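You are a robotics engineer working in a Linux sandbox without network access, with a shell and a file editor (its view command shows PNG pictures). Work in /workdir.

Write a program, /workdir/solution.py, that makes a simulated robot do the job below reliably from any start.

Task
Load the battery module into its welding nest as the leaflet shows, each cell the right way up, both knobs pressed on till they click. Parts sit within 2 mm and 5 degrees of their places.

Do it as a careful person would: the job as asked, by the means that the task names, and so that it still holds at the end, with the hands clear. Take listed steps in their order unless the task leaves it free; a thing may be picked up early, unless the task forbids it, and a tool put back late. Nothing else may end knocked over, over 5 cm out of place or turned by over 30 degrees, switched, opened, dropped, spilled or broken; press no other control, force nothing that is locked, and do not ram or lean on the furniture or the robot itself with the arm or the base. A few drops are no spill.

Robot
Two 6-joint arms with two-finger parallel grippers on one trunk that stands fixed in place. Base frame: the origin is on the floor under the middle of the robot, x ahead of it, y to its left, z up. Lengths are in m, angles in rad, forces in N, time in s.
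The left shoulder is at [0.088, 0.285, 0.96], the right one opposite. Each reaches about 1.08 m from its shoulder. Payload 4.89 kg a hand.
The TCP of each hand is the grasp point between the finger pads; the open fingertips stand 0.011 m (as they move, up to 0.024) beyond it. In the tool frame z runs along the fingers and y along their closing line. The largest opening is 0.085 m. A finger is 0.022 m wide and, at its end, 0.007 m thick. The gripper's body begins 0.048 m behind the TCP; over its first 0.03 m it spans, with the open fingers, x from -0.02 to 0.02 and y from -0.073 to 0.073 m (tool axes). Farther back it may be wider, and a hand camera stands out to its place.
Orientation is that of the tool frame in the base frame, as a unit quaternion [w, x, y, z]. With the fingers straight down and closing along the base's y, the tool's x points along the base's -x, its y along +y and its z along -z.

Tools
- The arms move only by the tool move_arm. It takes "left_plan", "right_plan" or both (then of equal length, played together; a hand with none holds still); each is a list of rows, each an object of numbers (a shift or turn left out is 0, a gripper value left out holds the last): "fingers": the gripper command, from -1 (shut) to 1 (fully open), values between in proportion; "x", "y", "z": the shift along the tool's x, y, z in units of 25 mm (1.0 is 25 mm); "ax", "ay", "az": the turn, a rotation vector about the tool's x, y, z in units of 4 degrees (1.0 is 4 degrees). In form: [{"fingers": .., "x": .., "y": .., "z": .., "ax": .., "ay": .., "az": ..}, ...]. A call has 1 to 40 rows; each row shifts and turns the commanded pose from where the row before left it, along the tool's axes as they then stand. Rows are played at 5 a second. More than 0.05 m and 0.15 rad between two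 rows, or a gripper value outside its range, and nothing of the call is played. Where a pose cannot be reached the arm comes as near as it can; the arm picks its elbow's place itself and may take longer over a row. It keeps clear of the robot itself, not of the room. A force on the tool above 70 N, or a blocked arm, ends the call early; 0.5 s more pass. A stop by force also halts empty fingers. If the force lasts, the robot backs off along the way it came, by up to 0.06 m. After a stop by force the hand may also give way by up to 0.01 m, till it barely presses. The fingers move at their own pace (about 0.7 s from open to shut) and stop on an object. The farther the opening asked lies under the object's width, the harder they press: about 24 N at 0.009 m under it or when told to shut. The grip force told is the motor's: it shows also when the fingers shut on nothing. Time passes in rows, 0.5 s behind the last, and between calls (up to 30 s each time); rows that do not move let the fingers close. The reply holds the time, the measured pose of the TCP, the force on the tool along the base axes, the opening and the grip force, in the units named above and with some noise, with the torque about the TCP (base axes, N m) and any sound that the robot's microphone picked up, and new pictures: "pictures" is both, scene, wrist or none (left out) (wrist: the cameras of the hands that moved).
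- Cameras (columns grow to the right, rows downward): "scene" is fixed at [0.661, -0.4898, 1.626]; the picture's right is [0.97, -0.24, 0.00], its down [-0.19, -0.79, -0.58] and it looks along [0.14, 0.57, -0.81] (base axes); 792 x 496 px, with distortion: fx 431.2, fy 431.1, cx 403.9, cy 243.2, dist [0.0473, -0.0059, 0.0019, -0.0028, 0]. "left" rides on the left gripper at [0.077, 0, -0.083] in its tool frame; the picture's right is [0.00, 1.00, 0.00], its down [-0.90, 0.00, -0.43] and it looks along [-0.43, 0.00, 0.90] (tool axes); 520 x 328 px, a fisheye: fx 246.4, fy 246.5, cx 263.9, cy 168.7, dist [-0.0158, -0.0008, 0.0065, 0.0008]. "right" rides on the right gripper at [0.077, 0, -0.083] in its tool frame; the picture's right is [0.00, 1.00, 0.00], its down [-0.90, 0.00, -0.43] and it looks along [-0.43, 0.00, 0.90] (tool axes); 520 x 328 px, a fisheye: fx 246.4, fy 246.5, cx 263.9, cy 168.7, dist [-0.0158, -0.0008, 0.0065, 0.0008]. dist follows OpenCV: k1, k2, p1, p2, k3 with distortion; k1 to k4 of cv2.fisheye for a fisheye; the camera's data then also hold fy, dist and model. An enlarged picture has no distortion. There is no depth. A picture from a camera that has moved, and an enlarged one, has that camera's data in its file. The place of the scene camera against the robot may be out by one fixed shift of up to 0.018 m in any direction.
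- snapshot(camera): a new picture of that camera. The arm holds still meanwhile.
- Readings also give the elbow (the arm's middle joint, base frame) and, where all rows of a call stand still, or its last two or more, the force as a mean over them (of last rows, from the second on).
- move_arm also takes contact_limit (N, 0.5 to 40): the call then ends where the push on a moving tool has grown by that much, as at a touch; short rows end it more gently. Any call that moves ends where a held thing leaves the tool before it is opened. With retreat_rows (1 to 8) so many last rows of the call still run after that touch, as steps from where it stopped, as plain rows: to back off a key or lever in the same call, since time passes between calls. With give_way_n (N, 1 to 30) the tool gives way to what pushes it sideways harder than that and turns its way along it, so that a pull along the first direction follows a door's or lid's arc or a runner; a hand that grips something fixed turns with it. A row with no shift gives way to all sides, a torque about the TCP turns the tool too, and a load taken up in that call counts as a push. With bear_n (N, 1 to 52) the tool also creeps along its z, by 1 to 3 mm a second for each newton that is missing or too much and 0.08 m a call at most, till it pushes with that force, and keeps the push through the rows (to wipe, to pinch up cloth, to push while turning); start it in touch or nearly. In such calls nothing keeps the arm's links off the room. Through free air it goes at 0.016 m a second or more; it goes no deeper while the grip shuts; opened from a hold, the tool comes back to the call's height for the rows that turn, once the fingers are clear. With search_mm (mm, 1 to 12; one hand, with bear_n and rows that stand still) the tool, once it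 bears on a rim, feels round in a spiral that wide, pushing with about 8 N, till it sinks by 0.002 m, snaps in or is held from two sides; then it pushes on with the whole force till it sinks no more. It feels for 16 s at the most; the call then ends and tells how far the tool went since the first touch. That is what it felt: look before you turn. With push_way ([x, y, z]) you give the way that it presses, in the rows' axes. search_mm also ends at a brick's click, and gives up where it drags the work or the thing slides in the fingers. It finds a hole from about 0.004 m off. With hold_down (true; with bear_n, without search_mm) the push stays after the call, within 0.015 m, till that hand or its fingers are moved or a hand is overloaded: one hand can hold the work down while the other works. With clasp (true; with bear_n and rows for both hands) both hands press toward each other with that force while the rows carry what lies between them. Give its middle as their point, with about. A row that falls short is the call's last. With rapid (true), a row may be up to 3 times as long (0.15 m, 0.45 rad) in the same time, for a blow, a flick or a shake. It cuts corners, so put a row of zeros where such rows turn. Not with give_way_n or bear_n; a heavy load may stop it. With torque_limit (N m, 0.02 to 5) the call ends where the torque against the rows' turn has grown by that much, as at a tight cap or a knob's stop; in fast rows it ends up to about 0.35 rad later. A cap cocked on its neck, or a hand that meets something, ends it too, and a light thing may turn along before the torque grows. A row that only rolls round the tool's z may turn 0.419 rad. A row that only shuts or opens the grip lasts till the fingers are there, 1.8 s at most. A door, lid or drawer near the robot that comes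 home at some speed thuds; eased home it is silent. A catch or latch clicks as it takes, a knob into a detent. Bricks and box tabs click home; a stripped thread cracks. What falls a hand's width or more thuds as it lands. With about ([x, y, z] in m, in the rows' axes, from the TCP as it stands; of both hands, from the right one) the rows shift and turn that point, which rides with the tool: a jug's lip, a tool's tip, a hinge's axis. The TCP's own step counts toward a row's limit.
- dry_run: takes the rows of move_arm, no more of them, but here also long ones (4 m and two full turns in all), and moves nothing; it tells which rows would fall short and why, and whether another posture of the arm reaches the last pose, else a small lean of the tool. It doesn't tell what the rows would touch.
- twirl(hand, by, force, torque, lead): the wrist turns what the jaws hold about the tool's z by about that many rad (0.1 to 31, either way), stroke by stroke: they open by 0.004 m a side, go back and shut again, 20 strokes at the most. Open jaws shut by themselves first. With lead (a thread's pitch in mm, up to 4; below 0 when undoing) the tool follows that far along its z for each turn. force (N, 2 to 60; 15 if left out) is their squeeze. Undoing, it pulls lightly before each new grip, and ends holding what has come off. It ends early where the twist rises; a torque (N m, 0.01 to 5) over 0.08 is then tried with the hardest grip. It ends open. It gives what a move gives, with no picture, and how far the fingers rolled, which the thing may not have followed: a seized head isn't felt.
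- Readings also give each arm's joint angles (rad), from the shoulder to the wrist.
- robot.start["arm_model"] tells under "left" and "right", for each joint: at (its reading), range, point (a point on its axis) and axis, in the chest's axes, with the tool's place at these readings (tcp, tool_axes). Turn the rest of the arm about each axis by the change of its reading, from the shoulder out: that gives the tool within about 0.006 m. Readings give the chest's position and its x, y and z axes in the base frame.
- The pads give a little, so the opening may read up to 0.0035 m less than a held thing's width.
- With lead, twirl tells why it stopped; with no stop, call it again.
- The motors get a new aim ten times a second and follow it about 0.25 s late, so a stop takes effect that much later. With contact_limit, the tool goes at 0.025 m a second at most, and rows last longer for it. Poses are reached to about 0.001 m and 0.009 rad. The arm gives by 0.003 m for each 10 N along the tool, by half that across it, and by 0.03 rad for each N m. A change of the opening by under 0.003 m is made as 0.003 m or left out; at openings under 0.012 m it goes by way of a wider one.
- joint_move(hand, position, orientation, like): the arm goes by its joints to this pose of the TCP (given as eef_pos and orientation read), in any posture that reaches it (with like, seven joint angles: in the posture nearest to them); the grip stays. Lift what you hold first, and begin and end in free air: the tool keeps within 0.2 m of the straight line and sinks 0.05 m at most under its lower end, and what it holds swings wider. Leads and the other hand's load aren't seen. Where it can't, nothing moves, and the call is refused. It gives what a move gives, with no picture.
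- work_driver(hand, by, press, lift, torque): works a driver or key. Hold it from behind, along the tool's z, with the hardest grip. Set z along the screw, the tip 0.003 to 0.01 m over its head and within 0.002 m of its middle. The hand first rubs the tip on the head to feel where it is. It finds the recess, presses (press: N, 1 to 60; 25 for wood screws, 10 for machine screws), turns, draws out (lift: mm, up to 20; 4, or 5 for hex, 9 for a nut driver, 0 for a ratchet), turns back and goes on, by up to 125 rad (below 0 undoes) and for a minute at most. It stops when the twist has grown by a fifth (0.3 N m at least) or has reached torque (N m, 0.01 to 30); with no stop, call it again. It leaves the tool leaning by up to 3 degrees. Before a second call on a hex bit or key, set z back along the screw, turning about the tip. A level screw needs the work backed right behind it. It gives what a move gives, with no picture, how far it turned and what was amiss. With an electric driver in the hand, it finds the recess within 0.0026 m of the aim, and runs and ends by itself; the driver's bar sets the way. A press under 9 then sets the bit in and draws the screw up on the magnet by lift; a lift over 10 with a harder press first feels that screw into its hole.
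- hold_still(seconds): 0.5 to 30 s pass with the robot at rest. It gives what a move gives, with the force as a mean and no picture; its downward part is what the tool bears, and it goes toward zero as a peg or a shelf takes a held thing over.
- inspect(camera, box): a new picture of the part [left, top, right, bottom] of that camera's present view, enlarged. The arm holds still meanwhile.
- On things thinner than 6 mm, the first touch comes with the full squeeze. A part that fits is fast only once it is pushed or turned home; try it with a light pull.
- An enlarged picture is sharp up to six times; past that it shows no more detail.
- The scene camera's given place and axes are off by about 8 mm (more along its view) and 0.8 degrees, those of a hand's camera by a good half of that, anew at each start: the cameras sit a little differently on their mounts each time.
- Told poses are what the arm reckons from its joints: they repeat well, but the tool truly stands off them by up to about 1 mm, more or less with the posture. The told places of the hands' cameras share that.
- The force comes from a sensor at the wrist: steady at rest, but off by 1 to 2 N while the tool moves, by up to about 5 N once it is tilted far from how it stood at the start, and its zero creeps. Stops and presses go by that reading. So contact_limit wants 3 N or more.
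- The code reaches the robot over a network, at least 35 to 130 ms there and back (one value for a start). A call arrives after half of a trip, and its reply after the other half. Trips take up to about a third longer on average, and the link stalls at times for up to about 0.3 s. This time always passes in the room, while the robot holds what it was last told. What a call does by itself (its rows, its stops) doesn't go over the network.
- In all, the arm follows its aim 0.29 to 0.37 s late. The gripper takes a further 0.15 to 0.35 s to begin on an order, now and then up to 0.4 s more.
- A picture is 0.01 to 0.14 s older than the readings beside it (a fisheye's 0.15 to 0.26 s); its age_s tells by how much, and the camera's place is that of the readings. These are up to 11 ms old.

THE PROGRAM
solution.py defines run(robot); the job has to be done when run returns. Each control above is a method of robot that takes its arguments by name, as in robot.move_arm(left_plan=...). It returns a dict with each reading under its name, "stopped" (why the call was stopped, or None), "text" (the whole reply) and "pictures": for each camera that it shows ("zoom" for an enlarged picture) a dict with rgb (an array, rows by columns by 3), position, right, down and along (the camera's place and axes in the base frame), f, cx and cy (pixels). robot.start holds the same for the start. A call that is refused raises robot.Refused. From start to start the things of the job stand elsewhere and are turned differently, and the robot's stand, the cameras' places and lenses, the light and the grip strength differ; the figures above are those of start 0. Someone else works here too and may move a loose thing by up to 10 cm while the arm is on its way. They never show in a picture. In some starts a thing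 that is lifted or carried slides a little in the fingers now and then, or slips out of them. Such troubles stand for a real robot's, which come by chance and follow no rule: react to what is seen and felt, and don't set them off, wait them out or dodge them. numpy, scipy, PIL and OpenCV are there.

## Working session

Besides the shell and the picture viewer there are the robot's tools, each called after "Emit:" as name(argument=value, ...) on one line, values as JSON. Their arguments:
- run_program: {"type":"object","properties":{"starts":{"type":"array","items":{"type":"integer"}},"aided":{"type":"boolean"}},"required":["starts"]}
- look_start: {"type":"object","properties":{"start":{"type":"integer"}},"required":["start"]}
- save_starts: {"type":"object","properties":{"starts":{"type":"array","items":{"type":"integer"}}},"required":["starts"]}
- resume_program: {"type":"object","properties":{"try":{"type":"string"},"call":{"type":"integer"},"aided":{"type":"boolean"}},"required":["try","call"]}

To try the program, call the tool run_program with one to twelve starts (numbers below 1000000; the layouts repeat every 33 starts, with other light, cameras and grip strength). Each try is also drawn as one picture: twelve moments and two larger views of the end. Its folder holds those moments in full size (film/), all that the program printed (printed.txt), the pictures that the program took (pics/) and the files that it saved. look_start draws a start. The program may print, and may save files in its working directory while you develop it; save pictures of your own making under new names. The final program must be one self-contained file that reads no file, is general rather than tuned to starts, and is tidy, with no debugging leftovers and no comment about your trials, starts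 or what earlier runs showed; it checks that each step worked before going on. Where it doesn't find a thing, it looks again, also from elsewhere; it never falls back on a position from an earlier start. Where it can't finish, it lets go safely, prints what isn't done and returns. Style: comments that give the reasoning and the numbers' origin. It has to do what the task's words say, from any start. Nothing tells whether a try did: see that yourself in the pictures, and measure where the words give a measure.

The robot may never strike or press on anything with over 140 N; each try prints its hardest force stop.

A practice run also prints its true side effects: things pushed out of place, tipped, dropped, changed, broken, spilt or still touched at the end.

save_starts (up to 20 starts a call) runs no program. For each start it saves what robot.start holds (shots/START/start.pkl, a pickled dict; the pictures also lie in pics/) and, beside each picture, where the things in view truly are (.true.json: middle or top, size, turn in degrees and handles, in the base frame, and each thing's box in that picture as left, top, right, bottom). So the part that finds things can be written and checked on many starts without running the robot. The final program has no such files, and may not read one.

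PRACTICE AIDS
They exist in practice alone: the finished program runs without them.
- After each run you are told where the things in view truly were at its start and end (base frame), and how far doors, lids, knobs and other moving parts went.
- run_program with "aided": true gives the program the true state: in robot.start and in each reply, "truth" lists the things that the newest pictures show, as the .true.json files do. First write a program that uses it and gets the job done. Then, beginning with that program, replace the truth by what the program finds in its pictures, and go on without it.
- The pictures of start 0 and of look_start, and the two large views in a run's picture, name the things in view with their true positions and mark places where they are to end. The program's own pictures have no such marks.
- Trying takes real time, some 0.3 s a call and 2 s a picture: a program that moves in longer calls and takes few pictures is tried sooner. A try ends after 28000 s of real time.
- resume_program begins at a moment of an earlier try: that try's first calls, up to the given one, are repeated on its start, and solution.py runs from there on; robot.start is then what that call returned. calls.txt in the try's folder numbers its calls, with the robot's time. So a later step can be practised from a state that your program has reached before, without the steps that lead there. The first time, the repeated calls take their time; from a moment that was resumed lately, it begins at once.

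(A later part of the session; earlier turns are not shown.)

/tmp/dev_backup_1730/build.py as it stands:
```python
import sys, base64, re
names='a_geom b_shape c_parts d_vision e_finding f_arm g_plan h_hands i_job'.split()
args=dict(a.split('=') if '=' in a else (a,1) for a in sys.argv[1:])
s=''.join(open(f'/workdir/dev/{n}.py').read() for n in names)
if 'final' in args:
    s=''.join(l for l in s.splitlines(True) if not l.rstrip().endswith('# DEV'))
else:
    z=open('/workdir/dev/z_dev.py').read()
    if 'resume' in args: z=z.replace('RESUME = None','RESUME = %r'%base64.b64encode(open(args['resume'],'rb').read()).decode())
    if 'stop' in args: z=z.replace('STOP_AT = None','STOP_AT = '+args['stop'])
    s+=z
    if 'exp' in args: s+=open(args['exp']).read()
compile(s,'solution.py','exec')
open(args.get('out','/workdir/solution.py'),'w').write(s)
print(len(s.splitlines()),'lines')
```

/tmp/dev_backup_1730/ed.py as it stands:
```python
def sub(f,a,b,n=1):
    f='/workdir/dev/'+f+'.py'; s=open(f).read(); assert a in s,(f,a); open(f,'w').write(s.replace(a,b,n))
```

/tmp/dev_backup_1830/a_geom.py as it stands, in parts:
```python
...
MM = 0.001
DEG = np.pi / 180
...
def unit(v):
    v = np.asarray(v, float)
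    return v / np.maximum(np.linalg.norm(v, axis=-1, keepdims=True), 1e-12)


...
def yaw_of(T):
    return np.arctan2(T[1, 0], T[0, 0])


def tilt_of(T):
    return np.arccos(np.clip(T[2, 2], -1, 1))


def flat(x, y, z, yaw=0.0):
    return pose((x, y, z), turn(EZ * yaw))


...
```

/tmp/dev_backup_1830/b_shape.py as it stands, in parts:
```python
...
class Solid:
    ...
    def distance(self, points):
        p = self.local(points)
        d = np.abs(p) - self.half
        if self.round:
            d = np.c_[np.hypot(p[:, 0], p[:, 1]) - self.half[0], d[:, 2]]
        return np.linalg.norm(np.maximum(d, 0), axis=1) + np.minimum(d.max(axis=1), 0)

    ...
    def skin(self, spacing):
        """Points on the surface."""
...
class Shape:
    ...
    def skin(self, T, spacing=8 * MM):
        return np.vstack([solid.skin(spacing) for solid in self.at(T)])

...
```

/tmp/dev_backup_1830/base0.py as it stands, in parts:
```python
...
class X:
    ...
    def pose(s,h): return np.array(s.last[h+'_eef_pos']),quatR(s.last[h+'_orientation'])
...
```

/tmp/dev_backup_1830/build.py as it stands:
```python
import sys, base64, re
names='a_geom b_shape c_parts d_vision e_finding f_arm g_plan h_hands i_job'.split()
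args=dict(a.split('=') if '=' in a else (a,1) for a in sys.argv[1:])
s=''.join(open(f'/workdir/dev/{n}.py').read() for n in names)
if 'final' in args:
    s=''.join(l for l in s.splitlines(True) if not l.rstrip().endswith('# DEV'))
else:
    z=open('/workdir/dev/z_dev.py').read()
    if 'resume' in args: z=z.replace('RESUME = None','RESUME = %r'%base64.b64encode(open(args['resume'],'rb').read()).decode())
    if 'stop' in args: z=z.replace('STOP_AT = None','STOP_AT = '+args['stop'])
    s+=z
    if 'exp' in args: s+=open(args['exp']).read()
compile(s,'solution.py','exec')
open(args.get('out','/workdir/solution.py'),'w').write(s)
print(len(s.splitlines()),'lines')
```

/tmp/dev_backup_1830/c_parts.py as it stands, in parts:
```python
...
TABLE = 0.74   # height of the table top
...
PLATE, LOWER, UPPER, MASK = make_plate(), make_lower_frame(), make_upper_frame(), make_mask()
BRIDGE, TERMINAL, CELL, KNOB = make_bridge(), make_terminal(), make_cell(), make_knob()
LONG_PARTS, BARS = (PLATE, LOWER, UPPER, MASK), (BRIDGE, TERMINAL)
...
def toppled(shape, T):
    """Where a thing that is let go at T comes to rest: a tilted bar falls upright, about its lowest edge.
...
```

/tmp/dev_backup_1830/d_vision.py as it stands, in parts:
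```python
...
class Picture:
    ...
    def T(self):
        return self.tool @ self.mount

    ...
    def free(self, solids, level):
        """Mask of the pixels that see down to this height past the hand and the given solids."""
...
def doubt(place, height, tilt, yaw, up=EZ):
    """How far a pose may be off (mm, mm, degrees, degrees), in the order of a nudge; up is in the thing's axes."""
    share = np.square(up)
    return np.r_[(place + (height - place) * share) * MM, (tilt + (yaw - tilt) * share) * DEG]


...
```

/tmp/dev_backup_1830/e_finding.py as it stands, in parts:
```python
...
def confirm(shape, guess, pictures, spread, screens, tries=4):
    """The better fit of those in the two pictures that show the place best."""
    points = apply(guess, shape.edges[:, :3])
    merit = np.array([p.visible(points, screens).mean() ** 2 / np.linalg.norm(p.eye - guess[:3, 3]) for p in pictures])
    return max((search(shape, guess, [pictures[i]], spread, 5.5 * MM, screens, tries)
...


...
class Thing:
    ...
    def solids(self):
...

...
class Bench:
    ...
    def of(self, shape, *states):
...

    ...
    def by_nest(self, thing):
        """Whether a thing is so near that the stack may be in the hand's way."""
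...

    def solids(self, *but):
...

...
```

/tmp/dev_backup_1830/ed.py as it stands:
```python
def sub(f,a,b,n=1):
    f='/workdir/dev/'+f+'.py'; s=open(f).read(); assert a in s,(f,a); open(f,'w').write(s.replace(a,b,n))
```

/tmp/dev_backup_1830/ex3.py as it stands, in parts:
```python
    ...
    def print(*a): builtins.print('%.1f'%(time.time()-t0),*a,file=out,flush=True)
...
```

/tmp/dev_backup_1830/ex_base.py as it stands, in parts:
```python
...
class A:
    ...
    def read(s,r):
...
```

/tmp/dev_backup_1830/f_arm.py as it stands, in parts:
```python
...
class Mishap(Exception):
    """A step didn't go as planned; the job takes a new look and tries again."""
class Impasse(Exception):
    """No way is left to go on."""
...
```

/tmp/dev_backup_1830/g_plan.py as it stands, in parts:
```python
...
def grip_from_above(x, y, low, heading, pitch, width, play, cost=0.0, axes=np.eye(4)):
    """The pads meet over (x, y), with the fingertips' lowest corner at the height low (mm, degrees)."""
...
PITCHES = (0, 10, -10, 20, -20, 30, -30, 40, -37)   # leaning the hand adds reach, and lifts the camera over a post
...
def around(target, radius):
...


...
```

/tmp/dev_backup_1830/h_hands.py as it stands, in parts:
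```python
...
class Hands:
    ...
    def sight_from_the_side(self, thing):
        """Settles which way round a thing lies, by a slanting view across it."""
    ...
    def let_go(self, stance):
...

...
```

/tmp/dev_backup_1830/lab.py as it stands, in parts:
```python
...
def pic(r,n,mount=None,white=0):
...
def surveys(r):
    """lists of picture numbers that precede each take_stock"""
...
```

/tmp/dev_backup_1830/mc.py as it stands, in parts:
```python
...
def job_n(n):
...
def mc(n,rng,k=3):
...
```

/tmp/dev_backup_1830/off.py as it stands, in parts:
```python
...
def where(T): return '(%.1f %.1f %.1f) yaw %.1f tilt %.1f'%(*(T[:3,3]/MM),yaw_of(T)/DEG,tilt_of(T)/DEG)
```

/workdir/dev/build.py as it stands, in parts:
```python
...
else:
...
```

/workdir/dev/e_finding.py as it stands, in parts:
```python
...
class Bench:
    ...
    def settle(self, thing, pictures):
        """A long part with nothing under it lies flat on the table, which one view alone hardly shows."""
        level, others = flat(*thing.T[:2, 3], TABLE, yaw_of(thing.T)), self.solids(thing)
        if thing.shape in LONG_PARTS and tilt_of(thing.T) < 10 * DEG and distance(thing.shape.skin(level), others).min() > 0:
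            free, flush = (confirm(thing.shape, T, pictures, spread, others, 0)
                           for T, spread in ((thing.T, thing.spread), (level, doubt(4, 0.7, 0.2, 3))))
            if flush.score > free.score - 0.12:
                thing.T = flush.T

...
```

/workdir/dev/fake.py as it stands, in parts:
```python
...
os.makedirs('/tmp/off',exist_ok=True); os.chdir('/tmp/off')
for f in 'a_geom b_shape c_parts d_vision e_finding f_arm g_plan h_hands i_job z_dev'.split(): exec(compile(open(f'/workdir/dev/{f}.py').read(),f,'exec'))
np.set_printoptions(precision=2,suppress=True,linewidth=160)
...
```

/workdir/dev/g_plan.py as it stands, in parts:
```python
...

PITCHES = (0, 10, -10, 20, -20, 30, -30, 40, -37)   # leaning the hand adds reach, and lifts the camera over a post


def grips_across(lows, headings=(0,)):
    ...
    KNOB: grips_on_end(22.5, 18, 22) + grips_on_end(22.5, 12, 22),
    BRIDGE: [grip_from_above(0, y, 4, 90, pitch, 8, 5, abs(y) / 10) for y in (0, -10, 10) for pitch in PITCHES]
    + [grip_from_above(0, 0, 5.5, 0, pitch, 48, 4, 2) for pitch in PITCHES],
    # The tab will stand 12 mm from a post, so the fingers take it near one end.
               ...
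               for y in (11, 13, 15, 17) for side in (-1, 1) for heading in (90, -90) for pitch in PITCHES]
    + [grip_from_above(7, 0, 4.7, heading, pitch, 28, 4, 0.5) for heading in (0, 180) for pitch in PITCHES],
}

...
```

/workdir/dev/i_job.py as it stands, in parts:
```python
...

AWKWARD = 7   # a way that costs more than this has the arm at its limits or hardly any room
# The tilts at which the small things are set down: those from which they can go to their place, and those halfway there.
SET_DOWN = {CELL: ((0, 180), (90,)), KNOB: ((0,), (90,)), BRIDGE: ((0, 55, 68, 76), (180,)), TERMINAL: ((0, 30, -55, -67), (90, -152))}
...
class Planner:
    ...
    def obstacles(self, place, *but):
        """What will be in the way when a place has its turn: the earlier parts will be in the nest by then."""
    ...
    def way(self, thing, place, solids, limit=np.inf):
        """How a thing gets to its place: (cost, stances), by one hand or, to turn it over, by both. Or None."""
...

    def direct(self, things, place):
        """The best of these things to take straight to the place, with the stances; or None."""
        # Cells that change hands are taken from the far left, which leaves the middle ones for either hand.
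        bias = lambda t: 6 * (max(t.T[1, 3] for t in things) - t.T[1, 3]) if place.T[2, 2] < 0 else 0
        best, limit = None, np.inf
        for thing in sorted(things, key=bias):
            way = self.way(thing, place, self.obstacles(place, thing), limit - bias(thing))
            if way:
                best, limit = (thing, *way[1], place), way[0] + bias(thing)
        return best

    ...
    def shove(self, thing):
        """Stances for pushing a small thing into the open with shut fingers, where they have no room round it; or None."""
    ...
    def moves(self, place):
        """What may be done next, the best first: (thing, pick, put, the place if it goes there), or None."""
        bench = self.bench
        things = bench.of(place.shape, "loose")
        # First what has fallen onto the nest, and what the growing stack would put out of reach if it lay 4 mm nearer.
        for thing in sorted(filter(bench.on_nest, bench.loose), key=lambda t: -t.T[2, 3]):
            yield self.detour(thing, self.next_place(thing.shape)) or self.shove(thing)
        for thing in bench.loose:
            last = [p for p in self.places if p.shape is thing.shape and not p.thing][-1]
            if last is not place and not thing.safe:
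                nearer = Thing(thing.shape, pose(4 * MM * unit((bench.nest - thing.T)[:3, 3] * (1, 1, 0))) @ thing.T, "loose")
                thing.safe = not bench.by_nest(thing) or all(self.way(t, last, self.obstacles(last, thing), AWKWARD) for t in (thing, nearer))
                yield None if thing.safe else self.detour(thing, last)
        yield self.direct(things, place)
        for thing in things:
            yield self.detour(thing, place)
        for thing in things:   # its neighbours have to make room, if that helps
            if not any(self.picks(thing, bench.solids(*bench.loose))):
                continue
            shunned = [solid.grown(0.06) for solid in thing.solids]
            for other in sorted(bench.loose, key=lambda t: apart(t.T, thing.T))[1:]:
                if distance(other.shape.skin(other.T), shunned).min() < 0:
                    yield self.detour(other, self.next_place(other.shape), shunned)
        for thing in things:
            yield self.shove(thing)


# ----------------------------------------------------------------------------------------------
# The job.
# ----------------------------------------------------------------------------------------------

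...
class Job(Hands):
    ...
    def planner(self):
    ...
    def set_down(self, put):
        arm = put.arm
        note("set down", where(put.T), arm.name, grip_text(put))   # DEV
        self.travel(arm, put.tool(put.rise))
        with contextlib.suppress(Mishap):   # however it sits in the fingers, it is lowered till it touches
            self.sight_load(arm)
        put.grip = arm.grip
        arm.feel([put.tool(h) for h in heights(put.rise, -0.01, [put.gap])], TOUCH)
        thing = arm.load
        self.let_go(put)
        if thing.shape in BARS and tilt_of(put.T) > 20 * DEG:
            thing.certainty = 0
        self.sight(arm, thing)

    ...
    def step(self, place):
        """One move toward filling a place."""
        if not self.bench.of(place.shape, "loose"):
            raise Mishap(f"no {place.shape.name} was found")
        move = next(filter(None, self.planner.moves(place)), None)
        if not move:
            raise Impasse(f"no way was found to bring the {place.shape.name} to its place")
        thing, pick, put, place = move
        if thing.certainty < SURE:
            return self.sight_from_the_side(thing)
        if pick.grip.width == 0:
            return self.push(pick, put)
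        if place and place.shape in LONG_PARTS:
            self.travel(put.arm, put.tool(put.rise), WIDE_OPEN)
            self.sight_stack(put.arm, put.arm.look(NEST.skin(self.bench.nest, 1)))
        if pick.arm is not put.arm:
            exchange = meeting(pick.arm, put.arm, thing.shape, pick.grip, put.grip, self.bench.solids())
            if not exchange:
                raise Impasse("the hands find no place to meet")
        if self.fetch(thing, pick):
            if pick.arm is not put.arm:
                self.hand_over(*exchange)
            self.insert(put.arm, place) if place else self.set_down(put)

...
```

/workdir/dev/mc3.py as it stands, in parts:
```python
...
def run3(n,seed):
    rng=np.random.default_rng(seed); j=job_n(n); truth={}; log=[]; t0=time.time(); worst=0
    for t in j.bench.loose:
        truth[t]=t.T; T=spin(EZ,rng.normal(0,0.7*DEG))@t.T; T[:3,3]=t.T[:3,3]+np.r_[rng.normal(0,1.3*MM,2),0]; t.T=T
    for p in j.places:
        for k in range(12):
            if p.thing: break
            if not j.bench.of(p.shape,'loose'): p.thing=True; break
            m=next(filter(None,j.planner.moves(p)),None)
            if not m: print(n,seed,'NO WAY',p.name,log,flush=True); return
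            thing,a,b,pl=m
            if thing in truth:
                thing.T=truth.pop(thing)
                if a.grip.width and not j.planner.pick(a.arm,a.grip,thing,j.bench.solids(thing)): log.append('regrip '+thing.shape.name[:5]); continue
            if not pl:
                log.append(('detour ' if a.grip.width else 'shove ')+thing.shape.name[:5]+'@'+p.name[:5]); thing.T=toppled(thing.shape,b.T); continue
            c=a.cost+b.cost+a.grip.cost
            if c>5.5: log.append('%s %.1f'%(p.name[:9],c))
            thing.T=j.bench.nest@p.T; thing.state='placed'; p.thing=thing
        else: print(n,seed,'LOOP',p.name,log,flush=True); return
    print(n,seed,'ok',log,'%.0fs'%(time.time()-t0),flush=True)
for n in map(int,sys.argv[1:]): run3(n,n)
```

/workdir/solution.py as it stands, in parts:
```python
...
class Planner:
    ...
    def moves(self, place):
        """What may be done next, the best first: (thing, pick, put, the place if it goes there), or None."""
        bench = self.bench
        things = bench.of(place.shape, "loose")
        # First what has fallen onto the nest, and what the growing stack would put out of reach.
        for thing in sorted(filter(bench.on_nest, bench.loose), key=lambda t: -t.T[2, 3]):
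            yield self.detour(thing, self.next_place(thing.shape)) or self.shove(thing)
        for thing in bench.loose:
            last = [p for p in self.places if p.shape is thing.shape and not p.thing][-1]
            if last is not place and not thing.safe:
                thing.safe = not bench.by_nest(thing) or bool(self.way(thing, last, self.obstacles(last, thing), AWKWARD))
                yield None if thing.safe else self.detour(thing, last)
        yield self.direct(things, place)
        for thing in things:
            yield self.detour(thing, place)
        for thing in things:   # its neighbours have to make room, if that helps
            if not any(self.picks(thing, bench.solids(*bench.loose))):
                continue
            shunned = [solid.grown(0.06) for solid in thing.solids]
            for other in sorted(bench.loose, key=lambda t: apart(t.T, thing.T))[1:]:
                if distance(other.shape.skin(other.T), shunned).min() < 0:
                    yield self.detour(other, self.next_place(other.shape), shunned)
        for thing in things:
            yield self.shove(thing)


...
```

```bash
cd /workdir; export OPENBLAS_NUM_THREADS=1; cat > /tmp/q.py <<'EOF'
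exec(open('/workdir/dev/mc.py').read().split("def mc(")[0])
r='022_start71'; ps=[pic(r,k) for k in surveys(r)[0]]
j=job_n(71); b=j.bench; thing=b.of(UPPER)[0]
level, others = flat(*thing.T[:2, 3], TABLE, yaw_of(thing.T)), b.solids(thing)
print(distance(UPPER.skin(level), others).min(), UPPER.skin(thing.T,1)[:,2].min())
fs=[confirm(thing.shape, T, ps, spread, others, 0) for T, spread in ((thing.T, thing.spread), (level, doubt(4, 0.7, 0.2, 3)))]
for f in fs: print(where(f.T),f.score,f.merit)
for n in sorted(int(x[:-4]) for x in os.listdir('/workdir/dev/bench')):
    j=job_n(n)
    print(n,[(t.shape.name[:5],round((t.shape.skin(t.T,1)[:,2].min()-TABLE)/MM,1),round(tilt_of(t.T)/DEG,1)) for t in j.bench.loose if t.shape.skin(t.T,1)[:,2].min()<TABLE-1.2*MM])
EOF
python3 /tmp/q.py | grep -v "\[\]"; sed -n 1,400p dev/d_vision.py
```

```text
-6.70903913618532e-06 0.734907241527734
(915.6 -169.0 739.0) yaw 51.5 tilt 5.0 0.8593155893536122 0.8081745187003638
(914.5 -168.0 740.0) yaw 51.6 tilt 0.0 0.7030075187969925 0.6670991253943984
57 [('upper', np.float64(-2.7), np.float64(3.1))]
71 [('upper', np.float64(-5.1), np.float64(4.6))]
73 [('lower', np.float64(-1.8), np.float64(5.3))]


# ----------------------------------------------------------------------------------------------
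# Pictures, and fitting a shape's edges to them.
# ----------------------------------------------------------------------------------------------

def ramp(value, low, high):
    return np.clip((value - low) / (high - low), 0, 1)


class Picture:
    """An enlarged picture (it has no distortion), white-balanced so that the table reads about 1."""

    def __init__(self, data, tool, mount, screens=(), white=None):
        self.tool, self.mount, self.screens = tool, mount, list(screens)
        self.focal, self.centre = float(data["f"]), np.array([data["cx"], data["cy"]], float)
        rgb = np.asarray(data["rgb"], np.float32)
        self.size = np.array(rgb.shape[1::-1])
        if white is None:
            # The table is the largest pale area in a wide view; its median colour serves as white.
            some = rgb[::4, ::4].reshape(-1, 3)
            pale = some[some.min(axis=1) > 0.62 * some.max(axis=1)]
            pale = pale if len(pale) > 200 else some
            bright = pale.sum(axis=1)
            white = np.median(pale[bright > 0.62 * np.percentile(bright, 92)], axis=0)
        self.white = white
        self.image = cv2.GaussianBlur(rgb / np.maximum(white, 1), (0, 0), 0.9)

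    @property
    def T(self):
        return self.tool @ self.mount

    @property
    def eye(self):
        return self.T[:3, 3]

    def project(self, X):
        """Pixels of points given in the camera's axes."""
        return X[..., :2] / np.maximum(X[..., 2:], 1e-3) * self.focal + self.centre

    def pixels(self, points):
        return self.project(apply(inv(self.T), points))

    def sample(self, pixels):
        grid = np.asarray(pixels, np.float32)
        return cv2.remap(self.image, grid[..., 0], grid[..., 1], cv2.INTER_LINEAR, borderMode=cv2.BORDER_REPLICATE)

    def colours(self, points):
        return self.sample(self.pixels(points)[None])[0]

    def visible(self, points, solids=()):
        u = self.pixels(points)
        seen = (u > 3).all(axis=1) & (u < self.size - 4).all(axis=1)
        if seen.any():
            eye, middle = self.eye, points.mean(axis=0)
            solids = self.screens + list(solids)
            spread = np.linalg.norm(points - middle, axis=1).max()
            centres = np.reshape([solid.T[:3, 3] for solid in solids], (-1, 3))
            for solid, aside in zip(solids, np.linalg.norm(np.cross(centres - eye, unit(middle - eye)), axis=1)):
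                if aside < solid.radius + spread:
                    seen &= ~solid.hides(eye, points)
        return seen

    def free(self, solids, level):
        """Mask of the pixels that see down to this height past the hand and the given solids."""
        mask = np.ones(self.image.shape[:2], np.uint8)
        for solid in self.screens + list(solids):
            points = solid.skin(0.01)
            X = apply(inv(self.T), points[points[:, 2] > level - 2 * MM])
            X = X[X[:, 2] > 0.01]
            if len(X) > 2:
                cv2.fillConvexPoly(mask, cv2.convexHull(self.project(X).astype(np.int32)), 0)
        return mask.astype(np.float32)


class Matches:
    """For each visible edge point of a shape, the nearest fitting edge in one picture."""

    def __init__(self, picture, shape, T, reach, screens=(), creases=True):
        self.picture = picture
        point, tangent, outward, colour, crease = shape.seen_from(apply(inv(T), picture.eye))
        own = [solid.grown(-0.45 * MM) for solid in shape.at(T)]
        shows = np.ones(len(point), bool)
        for solid in own * shape.even:
            shows &= crease | ~solid.hides(picture.eye, 2 * apply(T, point) - picture.eye)
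        keep = shows & picture.visible(apply(T, point), own + list(screens)) & (creases | ~crease)
        self.point, tangent, outward, colour = point[keep], tangent[keep], outward[keep], colour[keep]
        self.crease, self.count, self.share = crease[keep], int(keep.sum()), keep.sum() / shows.sum()
        if not self.count:
            return
        C = inv(picture.T) @ T
        X = apply(C, self.point)
        u = picture.project(X)
        along = unit(picture.project(apply(C, self.point + 1e-4 * tangent)) - u)
        self.normal = np.c_[along[:, 1], -along[:, 0]]
        out = picture.project(apply(C, self.point + 1e-4 * outward)) - u
        self.normal *= np.where((self.normal * out).sum(axis=1) < 0, -1, 1)[:, None]
        self.pixel = X[:, 2] / picture.focal

        span = np.maximum(reach / self.pixel, 2.0)
        steps = np.arange(-np.ceil(span.max()) - 2, np.ceil(span.max()) + 3)
        line = u[:, None] + steps[None, :, None] * self.normal[:, None]
        profile = sum(picture.sample(line + side * along[:, None]) for side in (-1.5, 0, 1.5)) / 3
        change, steps = profile[:, :-2] - profile[:, 2:], steps[1:-1]
        strength = np.where(colour.any(axis=1)[:, None], (change * colour[:, None]).sum(axis=2),
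                            np.linalg.norm(change, axis=2) * 0.58)
        # A change is judged against the brightness there, so that edges on black parts count too.
        floor = 0.008 + 0.028 * profile[:, 1:-1].mean(axis=2)
        peak = np.zeros(strength.shape, bool)
        peak[:, 1:-1] = (strength[:, 1:-1] >= strength[:, :-2]) & (strength[:, 1:-1] > strength[:, 2:])
        peak &= (strength > floor) & (np.abs(steps) <= span[:, None])
        merit = np.where(peak, strength * np.exp(-(steps / span[:, None]) ** 2), 0)
        i, best = np.arange(self.count), np.clip(merit.argmax(axis=1), 1, len(steps) - 2)
        a, b, c = strength[i, best - 1], strength[i, best], strength[i, best + 1]
        where = steps[best] + np.clip(0.5 * (a - c) / np.minimum(a - 2 * b + c, -1e-9), -1, 1)
        self.found = merit.max(axis=1) > 0
        self.quality = self.found * np.clip(b / (3 * floor[i, best]), 0, 1)
        self.target = u + where[:, None] * self.normal

    def miss(self, T):
        """How far each edge lies from its match, as a length at the thing's distance."""
        u = self.picture.project(apply(inv(self.picture.T) @ T, self.point))
        return ((u - self.target) * self.normal).sum(axis=1) * self.pixel

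    def slopes(self, T):
        """Change of the misses with a nudge of the thing, and with a nudge of the camera."""
        C, picture = inv(self.picture.T) @ T, self.picture
        X = apply(C, self.point)
        u = picture.project(X)
        g = np.stack([((picture.project(X + 1e-5 * e) - u) * self.normal).sum(axis=1) for e in np.eye(3)], axis=1)
        g *= self.pixel[:, None] / 1e-5
        own = g @ C[:3, :3]
        return np.c_[own, np.cross(self.point, own)], -np.c_[g, np.cross(X, g)]

    def weights(self, miss, reach):
        # Neighbouring points err alike, so each counts as if it were good to 0.5 mm or a pixel.
        return self.quality / (1 + (miss / (0.3 * reach)) ** 2) ** 2 / (0.5 * MM + self.pixel) ** 2


def doubt(place, height, tilt, yaw, up=EZ):
    """How far a pose may be off (mm, mm, degrees, degrees), in the order of a nudge; up is in the thing's axes."""
    share = np.square(up)
    return np.r_[(place + (height - place) * share) * MM, (tilt + (yaw - tilt) * share) * DEG]


class Fit:
    """The pose that lays a shape's edges on those in the pictures, sought from a guess."""

    REACHES = np.array([12, 8, 5.5, 4, 2.8, 2, 1.4, 1, 0.7, 0.7]) * MM

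    def __init__(self, shape, guess, pictures, spread, reach=4 * MM, screens=(), start=None):
        self.shape, self.T = shape, guess if start is None else start
        self.score = self.merit = self.detail = self.count = 0
        self.error = np.full(6, np.inf)   # DEV
        prior = np.diag(1 / spread ** 2)
        for r in self.REACHES[self.REACHES <= reach * 1.01]:
            sets = [Matches(p, shape, self.T, r, screens, r < 3 * MM) for p in pictures]
            sets = [m for m in sets if m.count]
            if not sets:
                return
            for _ in range(3):
                H, g = prior.copy(), prior @ offset(guess, self.T)
                for m in sets:
                    miss, J = m.miss(self.T), m.slopes(self.T)[0]
                    w = m.weights(miss, r)
                    H += J.T @ (J * w[:, None])
                    g += J.T @ (w * miss)
                self.T = nudge(self.T, -np.linalg.solve(H, g))
        # The score is the share of the visible outline that has a matching edge right on it.
        hits = np.concatenate([m.found & (np.abs(m.miss(self.T)) < 0.3 * MM + 0.5 * m.pixel) for m in sets])
        outline = ~np.concatenate([m.crease for m in sets])
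        self.sets, self.count = sets, outline.sum()
        self.score = hits[outline].mean() if self.count else 0.0
        self.detail = hits.mean()   # with the faint edges within, which show only in some light
        self.merit = self.score * np.sqrt(max(m.share for m in sets))   # a thing that is mostly hidden proves less
        self.error = np.sqrt(np.diag(np.linalg.inv(H)))   # DEV


def search(shape, guess, pictures, spread, reach, screens=(), tries=12):
    """The best fit from the guess and, unless that is convincing, from starts scattered about it."""
    middle = pose(shape.solids[0].T[:3, 3])
    steps = np.random.default_rng(0).uniform(-1.4, 1.4, (tries, 6)) * spread
    best = Fit(shape, guess, pictures, spread, reach, screens)
    for step in steps:
        if best.score > 0.8 or not best.count:
            break
        fit = Fit(shape, guess, pictures, spread, reach, screens, nudge(guess @ middle, step) @ inv(middle))
        best = max(best, fit, key=lambda f: f.merit)
    # A row of like holes also fits, though less well, a hole or two along.
    for x in (shape.pitch, -shape.pitch):
        while x and best.score < 0.85:
            fit = Fit(shape, best.T @ shift(x), pictures, spread, reach, screens)
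            if fit.merit <= best.merit:
                break
            best = fit
    return best


def adjust_mount(mount, nominal, sightings):
    """The camera's mount that best explains several sightings (shape, pose, spread, pictures) together."""
    poses = [T for _, T, _, _ in sightings]
    for reach in np.repeat(Fit.REACHES[4:], 2):
        # A hand's camera sits within about 0.45 degrees of its nominal aim.
        H = np.diag(1 / np.concatenate([doubt(10, 10, 0.45, 0.45)] + [spread for _, _, spread, _ in sightings]) ** 2)
        g = H @ np.concatenate([offset(nominal, mount)] + [offset(s[1], T) for s, T in zip(sightings, poses)])
        for i, ((shape, _, _, pictures), T) in enumerate(zip(sightings, poses)):
            for picture in pictures:
                picture.mount = mount
                m = Matches(picture, shape, T, reach)
                if m.count:
                    miss, J = m.miss(T), np.zeros((m.count, len(g)))
                    J[:, 6 * i + 6:6 * i + 12], J[:, :6] = m.slopes(T)
                    w = m.weights(miss, reach)
                    H += J.T @ (J * w[:, None])
                    g += J.T @ (w * miss)
        steps = -np.linalg.solve(H, g).reshape(-1, 6)
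        mount, poses = nudge(mount, steps[0]), [nudge(T, step) for T, step in zip(poses, steps[1:])]
    return mount, poses
```

```bash
cd /workdir; export OPENBLAS_NUM_THREADS=1; python3 - <<'EOF'
exec(open('dev/ed.py').read())
sub('e_finding','''distance(thing.shape.skin(level), others).min() > 0:''','''distance(thing.shape.skin(level), others).min() > -MM:''')
sub('e_finding','''            if flush.score > free.score - 0.12:
''','''            sunk = thing.shape.skin(free.T, 1)[:, 2].min() < TABLE - 2.5 * MM
            if flush.score > (0.55 if sunk else free.score - 0.12):
''')
sub('i_job','''                nearer = Thing(thing.shape, pose(4 * MM * unit((bench.nest - thing.T)[:3, 3] * (1, 1, 0))) @ thing.T, "loose")
                thing.safe = not bench.by_nest(thing) or all(self.way(t, last, self.obstacles(last, thing), AWKWARD) for t in (thing, nearer))
''','''                thing.safe = not bench.by_nest(thing) or self.reachable(thing, last)
''')
sub('i_job','''        # First what has fallen onto the nest, and what the growing stack would put out of reach if it lay 4 mm nearer.
''','''        # First what has fallen onto the nest, and what the growing stack would put out of reach.
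''')
sub('i_job','''    def direct(self, things, place):
''','''    def reachable(self, thing, place):
        """Whether there will be a fair way at the place's turn, also if the thing lies 4 mm from where it was seen."""
        poses = (pose(error) @ thing.T for error in around(np.zeros(3), 4 * MM))
        return all(self.way(Thing(thing.shape, T, "loose"), place, self.obstacles(place, thing), AWKWARD) for T in poses)

    def direct(self, things, place):
''')
sub('i_job','''        if not self.bench.of(place.shape, "loose"):
            raise Mishap(f"no {place.shape.name} was found")
        move = next(filter(None, self.planner.moves(place)), None)
        if not move:
            raise Impasse(f"no way was found to bring the {place.shape.name} to its place")
''','''        things = self.bench.of(place.shape, "loose")
        if not things:
            raise Mishap(f"no {place.shape.name} was found")
        move = self.planner.next_move(place)
        if not move:   # a pose from afar may be wrong enough to hide a way
            self.sight_from_the_side(things[0])
            move = self.planner.next_move(place)
        if not move:
            raise Mishap(f"no way was found to bring the {place.shape.name} to its place")
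''')
sub('i_job','''            yield self.shove(thing)

''','''            yield self.shove(thing)

    def next_move(self, place):
        return next(filter(None, self.moves(place)), None)

''')
sub('i_job','''raise Impasse("the hands find no place to meet")''','''raise Mishap("the hands find no place to meet")''')
sub('g_plan','''    BRIDGE: [grip_from_above(0, y, 4, 90, pitch, 8, 5, abs(y) / 10) for y in (0, -10, 10) for pitch in PITCHES]
    + [grip_from_above(0, 0, 5.5, 0, pitch, 48, 4, 2) for pitch in PITCHES],''','''    BRIDGE: [grip_from_above(0, y, 4, 90, pitch, 8, 5, abs(y) / 10) for y in (0, -10, 10) for pitch in FINE_PITCHES]
    + [grip_from_above(0, 0, 5.5, 0, pitch, 48, 4, 2) for pitch in FINE_PITCHES],''')
sub('g_plan','''for heading in (0, 180) for pitch in PITCHES],
}''','''for heading in (0, 180) for pitch in FINE_PITCHES],
}''')
sub('g_plan','''lifts the camera over a post
''','''lifts the camera over a post
FINE_PITCHES = range(-35, 41, 5)   # behind the nest, the reach and the stack leave only a few degrees
''')
EOF
sed -i 's/^for n in map(int,sys.argv\[1:\]): run3(n,n)/for n in map(int,sys.argv[2:]): run3(n,n+1000*int(sys.argv[1]))/' dev/mc3.py
python3 dev/stock.py 022_start71 020_start57 022_start73
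B=$(ls dev/bench | sed 's/.pkl//' | sort -n); (python3 dev/mc3.py 0 $(echo "$B" | head -17) > /tmp/mc3a.out 2>&1 &); timeout 500 python3 dev/mc3.py 0 $(echo "$B" | tail -17) > /tmp/mc3b.out 2>&1; cat /tmp/mc3a.out /tmp/mc3b.out
```

```text
022_start71 worst 2.1 bridge bus bar [] [] 13s
020_start57 worst 1.9 lower cell frame ['terminal bus bar yaw 5 sure 0.54'] [] 14s
022_start73 worst 2.6 lower cell frame [] [] 12s
3 3 ok [] 35s
20 20 ok [] 35s
33 33 ok ['detour bridg@insul'] 57s
37 37 ok ['detour lower@lower', 'middle br 5.9'] 37s
38 38 ok [] 47s
39 39 ok ['detour termi@cell '] 38s
40 40 ok [] 29s
41 41 ok ['detour lower@lower'] 30s
42 42 ok ['insulatin 5.7'] 36s
44 44 ok [] 33s
45 45 ok ['detour lower@insul'] 52s
46 46 ok ['detour lower@lower'] 33s
47 47 ok ['detour termi@insul'] 33s
54 54 ok [] 32s
55 55 ok ['detour lower@lower'] 32s
56 56 ok ['detour bridg@insul'] 34s
57 57 ok ['detour bridg@insul'] 30s
58 58 ok ['detour bridg@insul', 'detour lower@lower'] 37s
59 59 ok ['detour termi@insul', 'detour lower@lower'] 38s
60 60 ok ['detour lower@lower'] 40s
61 61 ok ['detour bridg@insul', 'regrip lower', 'detour lower@lower'] 41s
63 63 ok ['detour lower@insul'] 35s
66 66 ok ['detour bridg@insul'] 57s
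67 67 ok ['detour lower@lower'] 39s
68 68 ok ['terminal  5.7'] 37s
70 70 ok ['detour lower@lower', 'middle br 5.9'] 37s
```

```bash
cd /workdir; export OPENBLAS_NUM_THREADS=1; pkill -f mc3.py; python3 - <<'EOF'
exec(open('dev/ed.py').read())
sub('i_job','''place, self.obstacles(place, thing), AWKWARD) for T in poses)''','''place, self.obstacles(place, thing), FAIR) for T in poses)''')
sub('i_job','''AWKWARD = 7   # a way that costs more than this has the arm at its limits or hardly any room
''','''FAIR, AWKWARD = 5, 7   # costs of a way: most are under the first; over the second, the arm is at its limits or has hardly any room
''')
sub('i_job','''        self.let_go(put)
        if thing.shape in BARS and''','''        self.let_go(put)
        thing.safe = True
        if thing.shape in BARS and''')
sub('mc3',"thing.T=toppled(thing.shape,b.T); continue","thing.T=toppled(thing.shape,b.T); thing.safe=True; continue")
sub('fake',"thing.T=toppled(thing.shape,b.T); continue","thing.T=toppled(thing.shape,b.T); thing.safe=True; continue")
EOF
python3 dev/build.py; B=$(ls dev/bench | sed 's/.pkl//' | sort -n); (nice python3 dev/mc3.py 0 51 71 37 70 $B > /tmp/mc3a.out 2>&1 &)
```

```text
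2344 lines
```

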